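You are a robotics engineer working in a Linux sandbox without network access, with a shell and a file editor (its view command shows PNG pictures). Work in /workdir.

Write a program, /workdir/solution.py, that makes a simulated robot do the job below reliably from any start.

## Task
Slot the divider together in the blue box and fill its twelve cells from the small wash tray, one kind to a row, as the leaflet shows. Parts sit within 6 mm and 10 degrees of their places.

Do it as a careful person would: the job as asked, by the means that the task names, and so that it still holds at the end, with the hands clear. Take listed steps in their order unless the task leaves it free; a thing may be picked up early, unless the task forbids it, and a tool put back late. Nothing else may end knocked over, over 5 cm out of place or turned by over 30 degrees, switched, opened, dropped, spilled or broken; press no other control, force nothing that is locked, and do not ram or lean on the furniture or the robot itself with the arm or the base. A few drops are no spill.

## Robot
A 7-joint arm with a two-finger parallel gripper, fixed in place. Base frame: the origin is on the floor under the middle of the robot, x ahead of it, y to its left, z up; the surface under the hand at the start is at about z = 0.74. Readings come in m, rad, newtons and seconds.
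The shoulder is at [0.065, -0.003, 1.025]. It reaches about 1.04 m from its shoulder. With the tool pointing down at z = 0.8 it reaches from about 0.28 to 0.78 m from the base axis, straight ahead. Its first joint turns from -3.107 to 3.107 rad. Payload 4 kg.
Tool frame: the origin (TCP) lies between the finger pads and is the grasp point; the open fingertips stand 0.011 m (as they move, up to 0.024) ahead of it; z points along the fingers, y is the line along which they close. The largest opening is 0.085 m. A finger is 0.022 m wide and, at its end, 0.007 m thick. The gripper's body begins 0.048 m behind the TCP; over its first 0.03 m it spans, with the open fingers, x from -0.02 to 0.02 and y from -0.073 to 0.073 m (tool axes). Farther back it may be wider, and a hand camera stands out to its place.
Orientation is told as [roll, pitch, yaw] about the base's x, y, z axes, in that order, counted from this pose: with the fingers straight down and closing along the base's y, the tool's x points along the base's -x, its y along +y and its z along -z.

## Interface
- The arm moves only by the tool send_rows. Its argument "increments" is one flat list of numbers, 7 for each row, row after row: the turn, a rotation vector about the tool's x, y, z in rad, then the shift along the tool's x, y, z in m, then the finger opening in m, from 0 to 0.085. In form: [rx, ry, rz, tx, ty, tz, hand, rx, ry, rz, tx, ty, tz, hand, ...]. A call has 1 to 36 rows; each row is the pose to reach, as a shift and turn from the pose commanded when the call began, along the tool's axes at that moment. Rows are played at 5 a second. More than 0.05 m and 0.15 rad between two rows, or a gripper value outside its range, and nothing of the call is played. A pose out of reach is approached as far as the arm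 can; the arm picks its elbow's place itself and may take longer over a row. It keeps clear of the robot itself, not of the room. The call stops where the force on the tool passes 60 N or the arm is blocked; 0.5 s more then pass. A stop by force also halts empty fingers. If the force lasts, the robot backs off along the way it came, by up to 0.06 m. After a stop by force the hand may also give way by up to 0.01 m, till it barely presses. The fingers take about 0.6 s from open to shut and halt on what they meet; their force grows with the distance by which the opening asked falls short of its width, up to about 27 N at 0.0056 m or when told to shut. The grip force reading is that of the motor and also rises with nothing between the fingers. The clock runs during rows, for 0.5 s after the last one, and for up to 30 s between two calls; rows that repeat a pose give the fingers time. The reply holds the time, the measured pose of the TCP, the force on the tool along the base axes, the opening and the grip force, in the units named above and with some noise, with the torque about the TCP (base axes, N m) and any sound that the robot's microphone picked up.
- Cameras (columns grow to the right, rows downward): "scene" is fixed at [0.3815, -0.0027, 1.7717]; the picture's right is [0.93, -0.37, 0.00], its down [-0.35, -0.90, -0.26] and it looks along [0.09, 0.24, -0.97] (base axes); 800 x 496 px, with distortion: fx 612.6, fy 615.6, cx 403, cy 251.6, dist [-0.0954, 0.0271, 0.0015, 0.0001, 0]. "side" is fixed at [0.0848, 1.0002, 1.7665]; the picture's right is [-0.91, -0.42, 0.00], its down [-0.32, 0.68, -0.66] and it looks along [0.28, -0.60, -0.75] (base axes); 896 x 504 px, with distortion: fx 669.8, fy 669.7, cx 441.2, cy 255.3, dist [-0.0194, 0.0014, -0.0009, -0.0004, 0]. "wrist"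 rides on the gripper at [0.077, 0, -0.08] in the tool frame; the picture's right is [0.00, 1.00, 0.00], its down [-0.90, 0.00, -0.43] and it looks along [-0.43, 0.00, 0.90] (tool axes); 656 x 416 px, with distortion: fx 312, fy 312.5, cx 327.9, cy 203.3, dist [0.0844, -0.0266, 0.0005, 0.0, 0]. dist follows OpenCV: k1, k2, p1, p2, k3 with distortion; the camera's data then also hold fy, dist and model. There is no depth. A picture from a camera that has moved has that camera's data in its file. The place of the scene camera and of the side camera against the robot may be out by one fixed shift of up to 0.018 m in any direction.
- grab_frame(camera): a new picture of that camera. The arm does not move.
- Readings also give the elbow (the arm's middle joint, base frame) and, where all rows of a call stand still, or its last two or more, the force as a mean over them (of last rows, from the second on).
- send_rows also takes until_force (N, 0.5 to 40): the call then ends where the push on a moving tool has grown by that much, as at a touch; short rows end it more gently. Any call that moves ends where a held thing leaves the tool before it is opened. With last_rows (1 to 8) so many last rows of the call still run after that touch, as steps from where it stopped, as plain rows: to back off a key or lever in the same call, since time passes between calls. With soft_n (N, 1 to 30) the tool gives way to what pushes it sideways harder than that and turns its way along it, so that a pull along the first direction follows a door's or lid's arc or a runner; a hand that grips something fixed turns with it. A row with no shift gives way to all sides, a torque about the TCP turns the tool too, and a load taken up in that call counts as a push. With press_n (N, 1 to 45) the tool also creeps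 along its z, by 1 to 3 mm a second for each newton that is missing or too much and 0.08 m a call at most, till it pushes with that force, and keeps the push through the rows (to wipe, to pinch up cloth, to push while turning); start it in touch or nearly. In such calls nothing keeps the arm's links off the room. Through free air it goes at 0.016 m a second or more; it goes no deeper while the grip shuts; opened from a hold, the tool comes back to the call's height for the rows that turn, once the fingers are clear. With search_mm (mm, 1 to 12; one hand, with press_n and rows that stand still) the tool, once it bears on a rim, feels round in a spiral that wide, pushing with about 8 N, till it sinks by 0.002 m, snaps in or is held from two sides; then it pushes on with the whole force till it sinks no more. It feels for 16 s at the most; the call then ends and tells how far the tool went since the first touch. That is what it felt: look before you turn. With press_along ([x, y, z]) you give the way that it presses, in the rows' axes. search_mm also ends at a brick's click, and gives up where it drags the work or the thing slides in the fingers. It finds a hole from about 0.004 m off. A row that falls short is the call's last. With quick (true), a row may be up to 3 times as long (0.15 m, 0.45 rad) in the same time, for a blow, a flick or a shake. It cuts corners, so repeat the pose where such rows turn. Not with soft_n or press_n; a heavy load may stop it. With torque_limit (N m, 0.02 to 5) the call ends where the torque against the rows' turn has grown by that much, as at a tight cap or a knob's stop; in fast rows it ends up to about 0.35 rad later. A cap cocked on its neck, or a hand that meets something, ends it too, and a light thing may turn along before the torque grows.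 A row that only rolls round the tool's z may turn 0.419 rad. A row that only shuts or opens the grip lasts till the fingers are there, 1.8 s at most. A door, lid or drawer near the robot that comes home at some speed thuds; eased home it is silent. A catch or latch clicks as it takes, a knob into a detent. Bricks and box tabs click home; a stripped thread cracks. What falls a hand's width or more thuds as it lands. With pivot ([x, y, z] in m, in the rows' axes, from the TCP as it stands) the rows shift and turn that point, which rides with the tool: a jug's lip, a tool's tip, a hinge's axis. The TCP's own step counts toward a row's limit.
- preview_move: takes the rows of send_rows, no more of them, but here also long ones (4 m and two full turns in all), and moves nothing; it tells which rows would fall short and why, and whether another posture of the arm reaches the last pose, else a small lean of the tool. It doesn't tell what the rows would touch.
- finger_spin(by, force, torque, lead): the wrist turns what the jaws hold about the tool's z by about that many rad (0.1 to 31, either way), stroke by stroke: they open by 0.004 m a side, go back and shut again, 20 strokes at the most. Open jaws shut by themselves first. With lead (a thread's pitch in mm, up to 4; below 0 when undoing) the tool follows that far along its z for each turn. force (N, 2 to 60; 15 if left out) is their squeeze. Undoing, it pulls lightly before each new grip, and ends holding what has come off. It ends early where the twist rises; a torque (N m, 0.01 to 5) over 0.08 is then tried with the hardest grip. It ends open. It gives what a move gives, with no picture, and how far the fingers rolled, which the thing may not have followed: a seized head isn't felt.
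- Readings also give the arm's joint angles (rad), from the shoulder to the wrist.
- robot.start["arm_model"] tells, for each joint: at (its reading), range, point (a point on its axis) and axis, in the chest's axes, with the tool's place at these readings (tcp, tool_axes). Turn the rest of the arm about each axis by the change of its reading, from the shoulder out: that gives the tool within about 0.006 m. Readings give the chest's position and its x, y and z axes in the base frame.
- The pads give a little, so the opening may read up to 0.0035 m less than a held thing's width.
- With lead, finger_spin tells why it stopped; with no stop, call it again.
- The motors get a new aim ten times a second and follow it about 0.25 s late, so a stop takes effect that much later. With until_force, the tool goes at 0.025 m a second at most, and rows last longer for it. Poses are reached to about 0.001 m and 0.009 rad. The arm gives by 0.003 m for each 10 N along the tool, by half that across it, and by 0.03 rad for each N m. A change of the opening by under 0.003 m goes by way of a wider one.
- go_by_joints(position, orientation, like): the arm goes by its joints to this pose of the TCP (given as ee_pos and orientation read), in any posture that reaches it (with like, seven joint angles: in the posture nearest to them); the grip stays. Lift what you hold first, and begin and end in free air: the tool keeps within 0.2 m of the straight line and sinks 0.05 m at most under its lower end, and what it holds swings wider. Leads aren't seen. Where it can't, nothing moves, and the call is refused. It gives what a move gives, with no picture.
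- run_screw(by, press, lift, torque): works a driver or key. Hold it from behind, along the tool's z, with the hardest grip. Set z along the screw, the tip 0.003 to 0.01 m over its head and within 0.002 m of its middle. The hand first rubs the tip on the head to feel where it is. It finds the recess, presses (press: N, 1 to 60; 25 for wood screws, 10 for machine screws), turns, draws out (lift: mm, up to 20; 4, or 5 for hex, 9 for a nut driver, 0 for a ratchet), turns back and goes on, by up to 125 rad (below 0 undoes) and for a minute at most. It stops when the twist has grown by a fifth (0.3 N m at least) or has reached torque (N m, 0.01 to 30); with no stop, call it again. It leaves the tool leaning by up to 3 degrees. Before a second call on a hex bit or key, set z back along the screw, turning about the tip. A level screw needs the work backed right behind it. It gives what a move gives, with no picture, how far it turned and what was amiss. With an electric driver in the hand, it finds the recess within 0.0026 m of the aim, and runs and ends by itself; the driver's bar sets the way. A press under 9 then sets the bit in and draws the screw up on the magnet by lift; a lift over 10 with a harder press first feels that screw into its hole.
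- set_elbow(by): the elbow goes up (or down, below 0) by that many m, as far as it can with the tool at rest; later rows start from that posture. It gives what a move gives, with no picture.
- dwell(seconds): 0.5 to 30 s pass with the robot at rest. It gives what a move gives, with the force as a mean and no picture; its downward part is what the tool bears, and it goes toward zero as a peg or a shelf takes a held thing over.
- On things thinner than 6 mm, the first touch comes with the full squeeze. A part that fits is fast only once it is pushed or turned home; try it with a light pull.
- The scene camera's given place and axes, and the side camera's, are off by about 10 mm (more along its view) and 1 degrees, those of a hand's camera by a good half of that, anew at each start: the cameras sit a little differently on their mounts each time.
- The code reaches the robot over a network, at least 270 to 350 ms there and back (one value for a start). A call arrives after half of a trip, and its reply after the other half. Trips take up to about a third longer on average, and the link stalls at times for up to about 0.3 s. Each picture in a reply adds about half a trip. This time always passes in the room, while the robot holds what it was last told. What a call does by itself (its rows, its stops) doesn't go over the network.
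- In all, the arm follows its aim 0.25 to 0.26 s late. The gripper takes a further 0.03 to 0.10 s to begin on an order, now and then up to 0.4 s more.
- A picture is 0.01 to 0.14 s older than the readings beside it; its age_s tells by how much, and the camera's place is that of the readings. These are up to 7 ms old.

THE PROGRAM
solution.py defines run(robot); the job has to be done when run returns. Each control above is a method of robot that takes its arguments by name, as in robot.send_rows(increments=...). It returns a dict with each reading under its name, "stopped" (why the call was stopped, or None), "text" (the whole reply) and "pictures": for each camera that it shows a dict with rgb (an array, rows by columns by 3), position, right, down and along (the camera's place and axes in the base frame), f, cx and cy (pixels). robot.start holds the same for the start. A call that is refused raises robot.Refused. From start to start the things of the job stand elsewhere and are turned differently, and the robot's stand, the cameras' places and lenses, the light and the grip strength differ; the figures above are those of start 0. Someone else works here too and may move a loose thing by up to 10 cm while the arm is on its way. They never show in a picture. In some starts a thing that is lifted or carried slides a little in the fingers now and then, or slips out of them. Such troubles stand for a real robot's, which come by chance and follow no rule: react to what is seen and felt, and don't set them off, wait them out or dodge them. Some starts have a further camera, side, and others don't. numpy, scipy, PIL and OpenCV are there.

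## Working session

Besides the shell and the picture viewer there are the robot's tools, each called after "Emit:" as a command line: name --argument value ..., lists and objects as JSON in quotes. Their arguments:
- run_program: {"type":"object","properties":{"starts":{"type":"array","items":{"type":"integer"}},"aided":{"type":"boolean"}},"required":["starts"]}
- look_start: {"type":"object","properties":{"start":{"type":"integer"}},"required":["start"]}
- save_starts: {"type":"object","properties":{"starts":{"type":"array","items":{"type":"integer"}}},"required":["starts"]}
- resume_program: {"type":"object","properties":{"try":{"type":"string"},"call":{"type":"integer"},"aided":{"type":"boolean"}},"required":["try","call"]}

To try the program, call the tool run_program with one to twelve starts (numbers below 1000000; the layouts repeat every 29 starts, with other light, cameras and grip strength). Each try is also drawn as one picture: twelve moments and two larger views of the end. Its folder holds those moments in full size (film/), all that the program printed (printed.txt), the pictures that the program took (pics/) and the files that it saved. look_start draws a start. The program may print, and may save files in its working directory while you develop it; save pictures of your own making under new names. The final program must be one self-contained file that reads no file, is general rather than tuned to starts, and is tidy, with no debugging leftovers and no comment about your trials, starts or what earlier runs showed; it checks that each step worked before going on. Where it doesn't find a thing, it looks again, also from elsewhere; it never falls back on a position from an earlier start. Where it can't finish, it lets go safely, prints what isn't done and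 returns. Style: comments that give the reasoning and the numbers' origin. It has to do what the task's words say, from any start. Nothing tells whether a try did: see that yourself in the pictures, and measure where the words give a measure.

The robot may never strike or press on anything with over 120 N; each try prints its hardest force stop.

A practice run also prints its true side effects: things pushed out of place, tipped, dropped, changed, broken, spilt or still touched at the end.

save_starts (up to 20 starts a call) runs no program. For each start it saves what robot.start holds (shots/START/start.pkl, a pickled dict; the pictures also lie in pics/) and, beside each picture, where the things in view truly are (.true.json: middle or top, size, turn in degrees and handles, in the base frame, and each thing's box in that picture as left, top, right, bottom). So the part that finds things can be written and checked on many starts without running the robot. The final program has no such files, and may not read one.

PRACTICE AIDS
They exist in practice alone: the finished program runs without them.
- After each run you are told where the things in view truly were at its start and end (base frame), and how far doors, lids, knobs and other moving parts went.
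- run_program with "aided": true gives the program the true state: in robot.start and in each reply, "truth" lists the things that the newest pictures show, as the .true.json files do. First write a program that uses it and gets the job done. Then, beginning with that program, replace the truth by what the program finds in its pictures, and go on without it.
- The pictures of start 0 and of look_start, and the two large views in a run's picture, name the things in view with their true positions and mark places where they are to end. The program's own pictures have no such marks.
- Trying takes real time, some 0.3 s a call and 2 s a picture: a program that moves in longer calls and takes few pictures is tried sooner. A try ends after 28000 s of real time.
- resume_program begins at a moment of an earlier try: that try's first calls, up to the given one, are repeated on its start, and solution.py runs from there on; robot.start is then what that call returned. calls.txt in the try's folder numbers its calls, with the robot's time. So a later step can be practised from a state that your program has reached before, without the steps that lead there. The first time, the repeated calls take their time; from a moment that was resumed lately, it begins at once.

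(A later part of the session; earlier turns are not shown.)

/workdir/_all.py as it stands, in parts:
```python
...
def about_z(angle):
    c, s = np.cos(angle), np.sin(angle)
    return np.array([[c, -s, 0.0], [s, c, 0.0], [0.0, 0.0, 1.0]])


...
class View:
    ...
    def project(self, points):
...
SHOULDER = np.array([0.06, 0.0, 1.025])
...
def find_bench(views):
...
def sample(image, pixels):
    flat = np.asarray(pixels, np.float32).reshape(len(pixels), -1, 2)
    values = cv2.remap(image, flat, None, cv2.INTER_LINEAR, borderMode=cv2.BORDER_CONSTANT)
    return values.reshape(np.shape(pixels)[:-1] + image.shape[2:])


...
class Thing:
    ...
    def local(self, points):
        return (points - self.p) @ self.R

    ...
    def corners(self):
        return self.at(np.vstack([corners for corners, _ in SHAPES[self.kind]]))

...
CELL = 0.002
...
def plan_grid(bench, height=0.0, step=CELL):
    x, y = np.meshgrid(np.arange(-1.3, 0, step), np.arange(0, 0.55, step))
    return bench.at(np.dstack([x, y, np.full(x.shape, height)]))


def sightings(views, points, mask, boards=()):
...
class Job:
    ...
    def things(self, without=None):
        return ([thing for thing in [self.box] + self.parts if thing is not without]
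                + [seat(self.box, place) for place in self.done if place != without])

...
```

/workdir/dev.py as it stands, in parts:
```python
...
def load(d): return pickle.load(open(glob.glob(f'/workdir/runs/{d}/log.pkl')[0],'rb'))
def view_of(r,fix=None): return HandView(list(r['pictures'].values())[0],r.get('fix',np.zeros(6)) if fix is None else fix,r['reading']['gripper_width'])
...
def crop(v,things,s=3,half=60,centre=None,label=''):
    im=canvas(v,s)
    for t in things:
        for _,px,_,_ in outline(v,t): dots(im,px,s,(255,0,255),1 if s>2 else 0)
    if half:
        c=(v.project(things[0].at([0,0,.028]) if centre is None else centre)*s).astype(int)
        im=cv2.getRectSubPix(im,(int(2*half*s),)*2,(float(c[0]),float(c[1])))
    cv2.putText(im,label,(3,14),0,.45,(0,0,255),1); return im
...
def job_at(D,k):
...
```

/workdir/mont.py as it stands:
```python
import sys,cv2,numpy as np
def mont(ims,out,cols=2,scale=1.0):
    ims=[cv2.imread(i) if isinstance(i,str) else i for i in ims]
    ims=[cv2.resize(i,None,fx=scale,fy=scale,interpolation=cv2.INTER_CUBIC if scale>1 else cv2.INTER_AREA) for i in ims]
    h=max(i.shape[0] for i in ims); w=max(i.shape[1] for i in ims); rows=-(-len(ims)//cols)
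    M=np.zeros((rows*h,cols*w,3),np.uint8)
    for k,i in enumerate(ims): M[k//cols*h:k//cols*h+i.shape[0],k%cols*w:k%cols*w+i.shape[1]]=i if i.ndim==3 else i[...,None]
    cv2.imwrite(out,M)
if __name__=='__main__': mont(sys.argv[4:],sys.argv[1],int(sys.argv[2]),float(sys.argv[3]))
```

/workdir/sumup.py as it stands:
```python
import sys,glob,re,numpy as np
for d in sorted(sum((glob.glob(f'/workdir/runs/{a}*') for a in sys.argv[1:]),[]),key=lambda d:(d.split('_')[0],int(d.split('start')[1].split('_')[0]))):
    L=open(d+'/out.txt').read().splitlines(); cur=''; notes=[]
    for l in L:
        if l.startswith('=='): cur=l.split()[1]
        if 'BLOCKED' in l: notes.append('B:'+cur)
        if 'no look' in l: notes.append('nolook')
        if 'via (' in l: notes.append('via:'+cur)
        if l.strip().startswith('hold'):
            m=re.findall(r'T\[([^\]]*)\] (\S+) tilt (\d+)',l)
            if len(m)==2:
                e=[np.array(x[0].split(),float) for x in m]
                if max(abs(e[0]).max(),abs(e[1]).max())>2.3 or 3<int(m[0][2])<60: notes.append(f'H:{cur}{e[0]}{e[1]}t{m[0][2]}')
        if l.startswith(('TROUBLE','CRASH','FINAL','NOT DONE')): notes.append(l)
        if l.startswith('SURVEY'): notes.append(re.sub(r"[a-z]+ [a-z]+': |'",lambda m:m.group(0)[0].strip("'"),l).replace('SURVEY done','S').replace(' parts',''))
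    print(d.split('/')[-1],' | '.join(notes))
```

Emit:
run_program --starts '[3,8,17]' --aided true

```text
start 3: the program ran to its end; ended at 947 s after 462 calls; force stops 0; side effects: none; picture: runs/013_start3/film.png
truly, at the start (base frame, m): blue divider box middle [0.539, 0.433, 0.763], turned -44.0 degrees; long divider strip middle [0.347, 0.631, 0.771], turned -12.0 degrees; long divider strip middle [0.339, 0.594, 0.771], turned -12.0 degrees; short divider strip middle [0.331, 0.557, 0.771], turned -12.0 degrees; short divider strip middle [0.323, 0.52, 0.771], turned -12.0 degrees; short divider strip middle [0.315, 0.483, 0.771], turned -12.0 degrees; brass hose tail middle [0.735, 0.267, 0.776], turned 32.0 degrees; brass hose tail middle [0.484, 0.24, 0.77], turned 106.0 degrees; brass hose tail middle [0.735, 0.192, 0.776], turned 141.0 degrees; brass hose tail middle [0.663, 0.019, 0.77], turned -130.0 degrees; red capped nipple middle [0.844, 0.329, 0.754], turned -52.0 degrees; red capped nipple middle [0.88, 0.306, 0.769], turned 39.0 degrees; red capped nipple middle [0.846, 0.157, 0.769], turned 165.0 degrees; red capped nipple middle [0.52, 0.3, 0.769], turned -139.0 degrees; green collared coupling middle [0.398, 0.382, 0.768], turned -147.0 degrees; green collared coupling middle [0.702, 0.066, 0.768], turned -132.0 degrees
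truly, at the end (base frame, m): blue divider box middle [0.54, 0.432, 0.763], turned -44.0 degrees; long divider strip middle [0.554, 0.446, 0.765], turned -44.0 degrees; long divider strip middle [0.526, 0.417, 0.765], turned -44.0 degrees; short divider strip middle [0.57, 0.402, 0.765], turned 46.0 degrees; short divider strip middle [0.54, 0.432, 0.765], turned 46.0 degrees; short divider strip middle [0.51, 0.461, 0.765], turned 45.0 degrees; brass hose tail middle [0.524, 0.508, 0.776], turned 75.0 degrees; brass hose tail middle [0.553, 0.478, 0.776], turned 136.0 degrees; brass hose tail middle [0.614, 0.417, 0.776], turned 136.0 degrees; brass hose tail middle [0.582, 0.447, 0.776], turned -104.0 degrees; red capped nipple middle [0.523, 0.446, 0.775], turned -46.0 degrees; red capped nipple middle [0.494, 0.476, 0.775], turned -44.0 degrees; red capped nipple middle [0.585, 0.388, 0.775], turned -44.0 degrees; red capped nipple middle [0.554, 0.417, 0.775], turned -164.0 degrees; green collared coupling middle [0.525, 0.388, 0.774], turned -164.0 degrees; green collared coupling middle [0.556, 0.358, 0.774], turned -166.0 degrees
done 17

start 8: the program ran to its end; ended at 917 s after 470 calls; force stops 0; side effects: none; picture: runs/013_start8/film.png
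truly, at the start (base frame, m): blue divider box middle [0.556, 0.373, 0.763], turned -44.0 degrees; long divider strip middle [0.342, 0.559, 0.771], turned -38.0 degrees; long divider strip middle [0.319, 0.529, 0.771], turned -38.0 degrees; short divider strip middle [0.295, 0.499, 0.771], turned -38.0 degrees; short divider strip middle [0.272, 0.469, 0.771], turned -38.0 degrees; short divider strip middle [0.248, 0.439, 0.771], turned -38.0 degrees; brass hose tail middle [0.718, 0.092, 0.77], turned -162.0 degrees; brass hose tail middle [0.375, 0.26, 0.77], turned -179.0 degrees; brass hose tail middle [0.554, 0.061, 0.77], turned -7.0 degrees; brass hose tail middle [0.837, 0.217, 0.77], turned 96.0 degrees; red capped nipple middle [0.446, 0.164, 0.769], turned -137.0 degrees; red capped nipple middle [0.79, 0.104, 0.769], turned -142.0 degrees; red capped nipple middle [0.473, 0.463, 0.769], turned 140.0 degrees; red capped nipple middle [0.796, 0.273, 0.769], turned -113.0 degrees; green collared coupling middle [0.464, 0.243, 0.754], turned 54.0 degrees; green collared coupling middle [0.647, 0.014, 0.768], turned -18.0 degrees
truly, at the end (base frame, m): blue divider box middle [0.554, 0.373, 0.763], turned -44.0 degrees; long divider strip middle [0.568, 0.388, 0.765], turned 136.0 degrees; long divider strip middle [0.539, 0.358, 0.765], turned 136.0 degrees; short divider strip middle [0.524, 0.402, 0.765], turned -134.0 degrees; short divider strip middle [0.584, 0.345, 0.765], turned -134.0 degrees; short divider strip middle [0.553, 0.373, 0.765], turned -134.0 degrees; brass hose tail middle [0.629, 0.36, 0.776], turned -163.0 degrees; brass hose tail middle [0.597, 0.388, 0.776], turned 136.0 degrees; brass hose tail middle [0.569, 0.419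, 0.776], turned 17.0 degrees; brass hose tail middle [0.536, 0.448, 0.776], turned 136.0 degrees; red capped nipple middle [0.539, 0.388, 0.775], turned -105.0 degrees; red capped nipple middle [0.51, 0.416, 0.775], turned -164.0 degrees; red capped nipple middle [0.57, 0.36, 0.775], turned 136.0 degrees; red capped nipple middle [0.601, 0.331, 0.775], turned -164.0 degrees; green collared coupling middle [0.57, 0.299, 0.774], turned -163.0 degrees; green collared coupling middle [0.48, 0.386, 0.774], turned -106.0 degrees
the fingers missed a red nipple; looking again
done 17

start 17: the program ran to its end; ended at 1129 s after 539 calls; force stops 0; side effects: none; picture: runs/013_start17/film.png
truly, at the start (base frame, m): blue divider box middle [0.539, 0.425, 0.763], turned -45.0 degrees; long divider strip middle [0.391, 0.543, 0.771], turned -63.0 degrees; long divider strip middle [0.357, 0.526, 0.771], turned -63.0 degrees; short divider strip middle [0.324, 0.509, 0.771], turned -63.0 degrees; short divider strip middle [0.29, 0.492, 0.771], turned -63.0 degrees; short divider strip middle [0.256, 0.474, 0.771], turned -63.0 degrees; brass hose tail middle [0.865, 0.264, 0.77], turned 180.0 degrees; brass hose tail middle [0.746, 0.089, 0.77], turned 97.0 degrees; brass hose tail middle [0.487, 0.266, 0.77], turned 139.0 degrees; brass hose tail middle [0.583, 0.192, 0.776], turned 164.0 degrees; red capped nipple middle [0.628, 0.055, 0.769], turned 109.0 degrees; red capped nipple middle [0.572, 0.285, 0.769], turned 28.0 degrees; red capped nipple middle [0.659, 0.269, 0.775], turned 146.0 degrees; red capped nipple middle [0.794, 0.331, 0.769], turned -39.0 degrees; green collared coupling middle [0.7, 0.004, 0.768], turned -106.0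 degrees; green collared coupling middle [0.541, 0.133, 0.768], turned -65.0 degrees
truly, at the end (base frame, m): blue divider box middle [0.54, 0.425, 0.763], turned -45.0 degrees; long divider strip middle [0.555, 0.44, 0.765], turned 135.0 degrees; long divider strip middle [0.525, 0.411, 0.765], turned 135.0 degrees; short divider strip middle [0.57, 0.396, 0.765], turned -135.0 degrees; short divider strip middle [0.54, 0.425, 0.765], turned -135.0 degrees; short divider strip middle [0.51, 0.455, 0.765], turned -135.0 degrees; brass hose tail middle [0.614, 0.41, 0.776], turned -166.0 degrees; brass hose tail middle [0.527, 0.499, 0.776], turned 136.0 degrees; brass hose tail middle [0.585, 0.44, 0.776], turned 135.0 degrees; brass hose tail middle [0.556, 0.471, 0.776], turned -165.0 degrees; red capped nipple middle [0.496, 0.468, 0.775], turned -46.0 degrees; red capped nipple middle [0.525, 0.44, 0.775], turned 14.0 degrees; red capped nipple middle [0.556, 0.409, 0.775], turned -165.0 degrees; red capped nipple middle [0.757, 0.332, 0.755], turned -114.0 degrees; green collared coupling middle [0.7, 0.004, 0.768], turned -106.0 degrees; green collared coupling middle [0.541, 0.133, 0.768], turned -65.0 degrees
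a red nipple slipped from the fingers; looking again
stopped in row 1: the held thing left the tool; the commanded pose is now the measured one; looking again
a red nipple slipped from the fingers; looking again
the fingers met something beside a red nipple; looking again
the fingers met something beside a red nipple; looking again
the fingers met something beside a red nipple; looking again
done 12
```

```bash
cd /workdir; python sumup.py 013
```

```text
013_start3 S 0 {g4, h4, r4, s3, l2} [(red nipple, 97)] | B:long | H:hose[-0.4 -0.7  0.9][-0.4 -0.7  2.6]t0 | via:red | via:red | H:green[-0.5 -1.7  0.2][-0.5 -1.7  0.4]t7 | FINAL 15 worst mm/yaw/tilt [2.37 2.   0.  ]
013_start8 S 0 {r4, g4, h4, l2, s3} [(green coupling, 98)] | H:hose[-0.6 -0.4  0.3][-0.5 -0.6  3.1]t1 | H:hose[-1.2 -0.7 -0.1][-1.1 -0.9 -2.5]t1 | TROUBLE the fingers missed a red nipple | S 10 {g4, r3} [(green coupling, 99)] | H:red[-0.7  0.1  4. ][-0.3  0.4  0.9]t0 | via:green | FINAL 15 worst mm/yaw/tilt [2.44 2.   0.  ]
013_start17 S 0 {r4, g4, h4, l2, s3} [] | H:hose[ 1.5 -0.   0.3][ 1.6 -0.4  3.4]t0 | nolook | TROUBLE a red nipple slipped from the fingers | S 9 {r4, g4} [(red nipple, 99)] | TROUBLE stopped in row 1: the held thing left the tool; the commanded pose is now the measured one | S 9 {r4, g4} [(red nipple, 99)] | H:red[ 0.7 -0.4  5.1][ 0.8 -0.4 -0.1]t0 | TROUBLE a red nipple slipped from the fingers | S 11 {g4, r2} [(red nipple, 94), (red nipple, 98)] | via:red | via:red | TROUBLE the fingers met something beside a red nipple | S 12 {g4, r1} [(red nipple, 95)] | via:red | TROUBLE the fingers met something beside a red nipple | S 12 {g4, r1} [(red nipple, 91)] | via:red | TROUBLE the fingers met something beside a red nipple
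```

```bash
cd /workdir && grep -B7 "TROUBLE" runs/013_start17/out.txt | cut -c1-165 | sed -n '1,36p'; grep -A2 -e "inspect \[" runs/013_start17/out.txt | grep -v play | cut -c1-150 | tail -18
```

```text
   play 4  t 481.1 err [-0.23 -1.54  1.6 ] [ 2.41  8.26 -3.49] z 0.889 F [ 0.5 -0.2 -0.8] w 0.023 
   play 11  t 484.2 err [  4.94 -20.73  -2.6 ] [  0.21   6.94 -25.76] z 0.935 F [-2.2  2.3  0.2] w 0.0 stopped in row 11: the held thing left the tool; t
   no look: stopped in row 11: the held thing left the tool; the commanded pose is now the measured one
   play 6  t 486.3 err [ 0.46 -1.6   0.49] [-1.93 -2.18 -4.6 ] z 1.097 F [-0.4 -0.1  0.7] w 0.0 
   pic 46 refind
   play 6  t 488.9 err [ 2.27 -2.07  0.1 ] [-4.84 -2.22 -8.74] z 0.938 F [-0.1  1.1  0.2] w 0.0 
   pic 47 hover
TROUBLE a red nipple slipped from the fingers
--
   play 4  t 559.7 err [ 0.91 -4.12  0.25] [-3.82  1.19 -7.8 ] z 0.847 F [-0.4  0.   0. ] w 0.043 
   play 9 {'until_force': 4.0} t 562.5 err [ 1.61 -4.62 -0.05] [-3.82  1.19 -7.8 ] z 0.807 F [ 0.8 -0.4 -0.1] w 0.043 
   play 1 {'until_force': 4.0} t 563.6 err [0.61 0.58 0.75] [-4.41 -0.72 -7.8 ] z 0.807 F [-0.2  0.1 -0.3] w 0.043 
   play 1 {'until_force': 4.0} t 564.7 err [-0.39 -0.12 -0.55] [-4.41 -0.72 -7.8 ] z 0.806 F [ 0.  -0.1  0.6] w 0.043 
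   play 4  t 566.6 err [-0.29 -0.02 -0.25] [-4.41 -0.72 -7.8 ] z 0.806 F [0.2 0.9 0.6] w 0.022 
   play 6 {'until_force': 12} t 568.7 err [-0.39 -0.02 -0.05] [-1.19 -3.82 -7.8 ] z 0.832 F [ 0.1 -0.9 -1.2] w 0.0 
   play 4  t 569.7 err [ -0.39  -0.02 -55.9 ] [-1.19 -3.82 -7.8 ] z 0.832 F [0.  0.8 0.2] w 0.0 stopped in row 1: the held thing left the tool; th
TROUBLE stopped in row 1: the held thing left the tool; the commanded pose is now the measured one
--
   play 4  t 716.0 err [-0.34  2.41  0.82] [ 4.06 -0.87 -0.45] z 0.85 F [-0.6  0.4  0.1] w 0.043 
   play 9 {'until_force': 4.0} t 718.8 err [ 0.16  1.01 -0.08] [ 4.06 -0.87 -0.45] z 0.809 F [ 0.   0.9 -0.5] w 0.043 
   play 1 {'until_force': 4.0} t 719.8 err [-0.44 -0.39  0.62] [ 4.06 -0.87 -0.45] z 0.81 F [ 0.1 -0.8  1.1] w 0.043 
   play 1 {'until_force': 4.0} t 720.9 err [-0.34  1.11 -0.28] [ 3.46 -0.07 -0.45] z 0.809 F [-0.5  0.5  0.1] w 0.043 
   play 4  t 723.0 err [-0.24  1.21  0.22] [ 4.79 -0.31  5.96] z 0.809 F [-0.5 -0.2  2. ] w 0.023 
   play 6 {'until_force': 12} t 725.1 err [-1.04  0.71 -0.88] [ 3.33 -1.4   6.15] z 0.833 F [-1.   0.9 -0.5] w 0.023 
   play 4  t 726.8 err [-1.14  2.51 -0.69] [ 3.33 -1.4   6.15] z 0.89 F [ 0.4 -0.1 -0.2] w 0.0 
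TROUBLE a red nipple slipped from the fingers
--
   plan pitch -90 0.044 via (array([0.37, 0.68, 0.76]), 97)
   play 25  t 924.8 err [ 0.03  0.8  -0.04] [-2.71  1.74  4.21] z 0.855 F [ 0.6 -0.6 -0.3] w 0.044 
   pic 105 above
   above [ 0.01  0.   -0.12] 0.12 0.823 0.595 T[ 0.6 -0.3  0.8] 4.5 tilt 93
   play 4  t 927.1 err [-0.39  0.26  1.22] [-2.71  1.74  2.11] z 0.815 F [-0.5 -0.2  0.1] w 0.044 
   play 9 {'until_force': 4.0} t 929.4 err [-0.99  0.16 20.12] [-4.58  2.45  2.02] z 0.794 F [-0.4 -0.2  0.1] w 0.044 stopped in row 7: the force on the tool changed
   play 5 {'until_force': 4.0} t 930.7 err [-0.89  0.26 20.12] [-4.58  2.45  2.02] z 0.794 F [-0.2  0.6  0.3] w 0.044 stopped in row 3: the force on the tool changed
TROUBLE the fingers met something beside a red nipple
--
   inspect [0.59 0.21 0.78] 98.281 0.784 0.805 T[-0.5  0.8  1.3] -25.8 tilt 97
   plan pitch -70 0.043 via (array([0.38, 0.33, 0.74]), 0)
--
   inspect [0.78 0.32 0.76] 92.615 0.809 0.81 T[ 0.5 -0.2  0.8] 4.4 tilt 93
   plan pitch -90 0.044 via (array([0.37, 0.68, 0.76]), 97)
--
   inspect [0.78 0.32 0.76] 93.145 0.793 0.809 T[ 0.5 -0.3  1.3] 4.8 tilt 93
   plan pitch -90 0.044 via (array([0.44, 0.29, 0.76]), 97)
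--
   inspect [0.78 0.32 0.76] 92.639 0.708 0.808 T[ 0.5 -0.2  0.6] 4.3 tilt 93
   plan pitch -90 0.044 via (array([0.37, 0.68, 0.76]), 97)
```

```bash
cd /workdir && cat > t16.py <<'E'
from dev import *
ims=[]
D=load('013_start17'); K=[k for k,r in enumerate(D['log']) if r['tag'] in('inspect','above')][-12:]
for k in K[:4]+K[8:]:
    kk=[x for x in K if x>=k and D['log'][x]['tag']=='above'][0]
    S=[Thing(*p) for p in D['log'][kk]['parts'] if 'red' in p[0]]
    v=view_of(D['log'][k]); ims.append(crop(v,S,2,100,label=f'{k}'))
mont(ims,'v/a.png',4)
E
python t16.py
```

```text
(no output)
```

View /workdir/v/a.png

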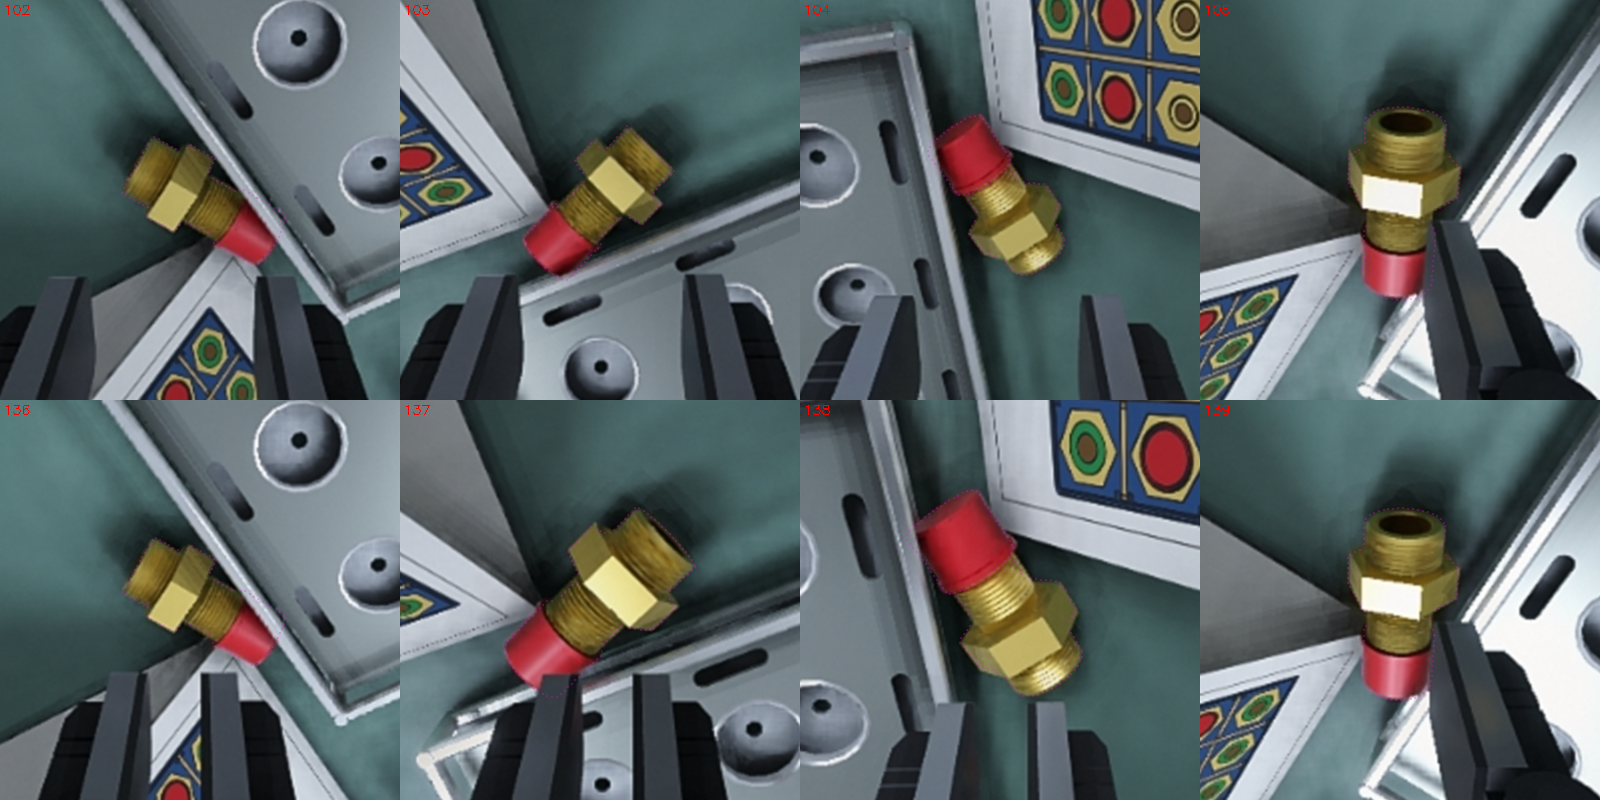

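```bash
cd /workdir && cat > t20.py <<'E'
from dev import *
D=load('013_start17'); j=job_at(D,105); V=j.V+[view_of(D['log'][k]) for k in (102,103,104)]
ims=[]
for z in (0.001,.012,.025):
    grid=plan_grid(j.bench,z); bare=sightings(V,grid,'bench').max(0).filled(1)
    ims.append(bare<.5)
im=(np.dstack(ims)*200).astype(np.uint8)
for t in j.things():
    c=(j.bench.local(t.corners())-j.bench.local(grid[0,0]))[:,:2]/CELL; cv2.polylines(im,[cv2.convexHull(c.astype(np.int32))],True,(0,255,0),1)
cv2.imwrite('v/a.png',cv2.resize(im[::-1],None,fx=2.4,fy=2.4,interpolation=cv2.INTER_NEAREST))
E
python t20.py
```

```text
(no output)
```

View /workdir/v/a.png

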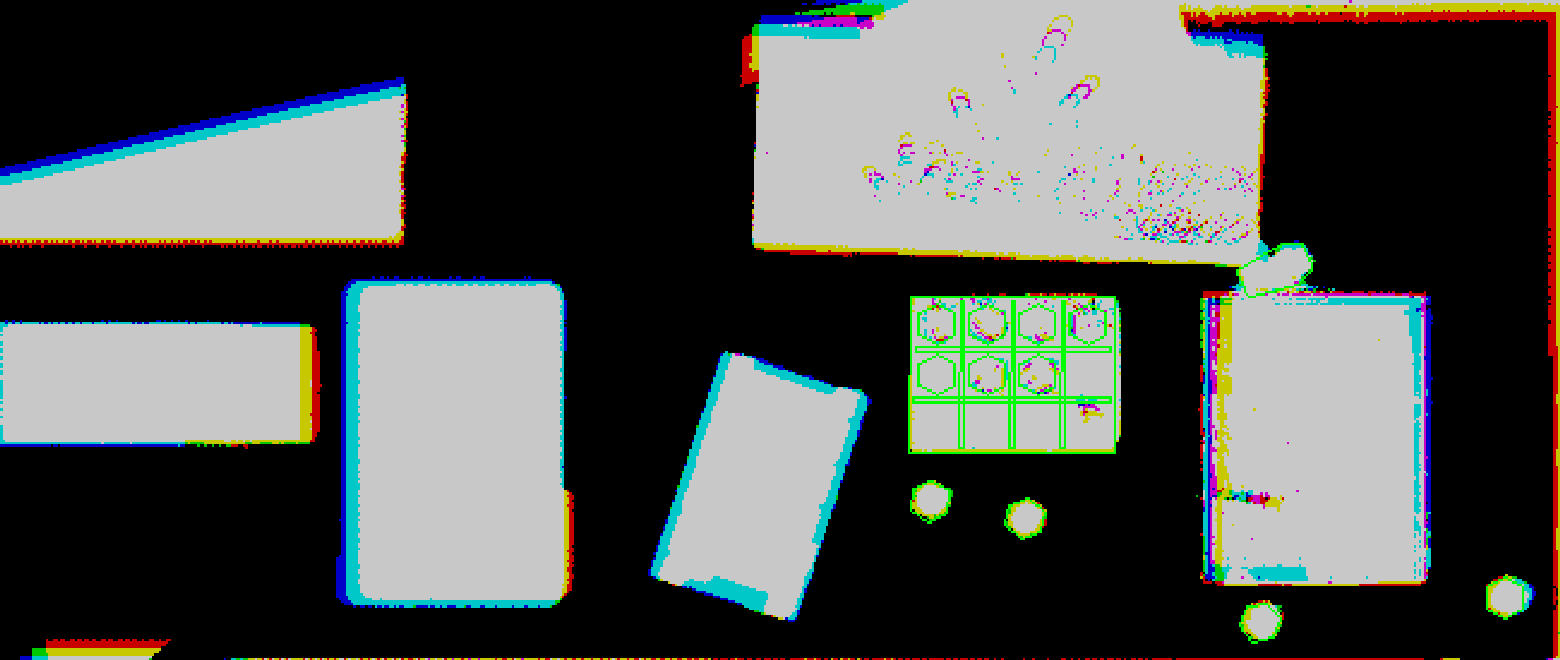

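View /workdir/start0/pics/000_side.png

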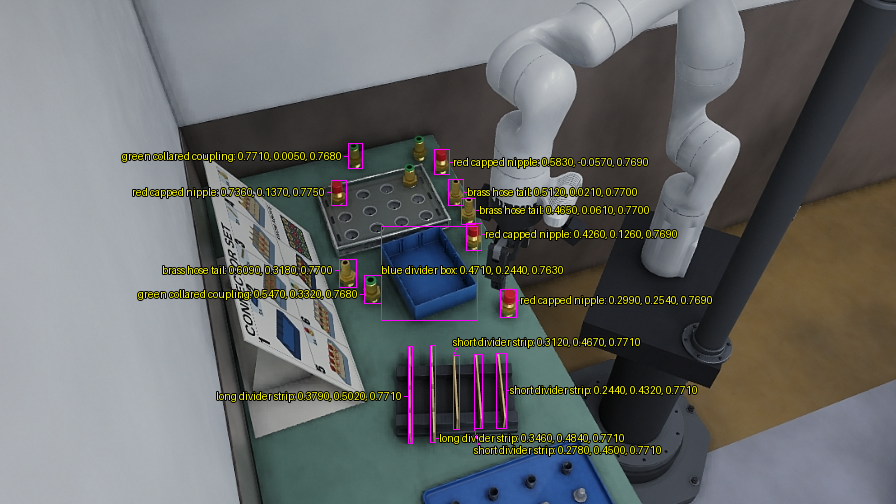

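```bash
cd /workdir && cat > t21.py <<'E'
from dev import *
S=load('010_start0')['start']
print([j['range'] for j in S['arm_model']['joints']] if 'joints' in S['arm_model'] else S['arm_model'].keys())
for k in range(0,29,2):
    s=pickle.load(open(f'shots/{k}/start.pkl','rb')); c,y,_=find_bench([View(s['pictures']['scene'])]); print(k,Thing('b',c,about_z(y)).local(SHOULDER)[:2],end='; ')
E
python t21.py
```

```text
dict_keys(['at', 'range', 'point', 'axis', 'slides', 'tcp', 'tool_axes'])
0 [-0.54 -0.3 ]; 2 [-0.4  -0.36]; 4 [-0.39 -0.4 ]; 6 [-0.44 -0.35]; 8 [-0.49 -0.35]; 10 [-0.49 -0.4 ]; 12 [-0.52 -0.39]; 14 [-0.54 -0.36]; 16 [-0.43 -0.38]; 18 [-0.57 -0.31]; 20 [-0.53 -0.36]; 22 [-0.42 -0.34]; 24 [-0.54 -0.34]; 26 [-0.4  -0.36]; 28 [-0.46 -0.3 ]; 
```

```bash
cd /workdir && cat > t21.py <<'E'
from dev import *
S=load('010_start0')['start']; print(np.array(S['arm_model']['range']).T)
ims=[]
x,y=np.meshgrid(np.arange(-.3,.5,.003),np.arange(.7,-.35,-.003))
for k in (0,1,2,5,9,12,17,22,24,27):
    s=pickle.load(open(f'shots/{k}/start.pkl','rb')); v=View(s['pictures']['scene'])
    im=sample(v.rgb,v.project(np.dstack([x,y,0*x+.74])))[...,::-1].copy(); im=(255*(im/255)**.6).astype(np.uint8)
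    for a in np.arange(-.2,.5,.1):
        for b in np.arange(-.3,.7,.1): cv2.circle(im,(int((a+.3)/.003),int((.7-b)/.003)),3 if abs(a)+abs(b)<.01 else 1,(0,0,255),-1)
    ims.append(im)
mont(ims,'v/a.png',5)
E
python t21.py
```

```text
[[-3.05 -2.2  -3.05  0.03 -3.05 -2.04 -3.05]
 [ 3.05  2.2   3.05  2.53  3.05  2.04  3.05]]
```

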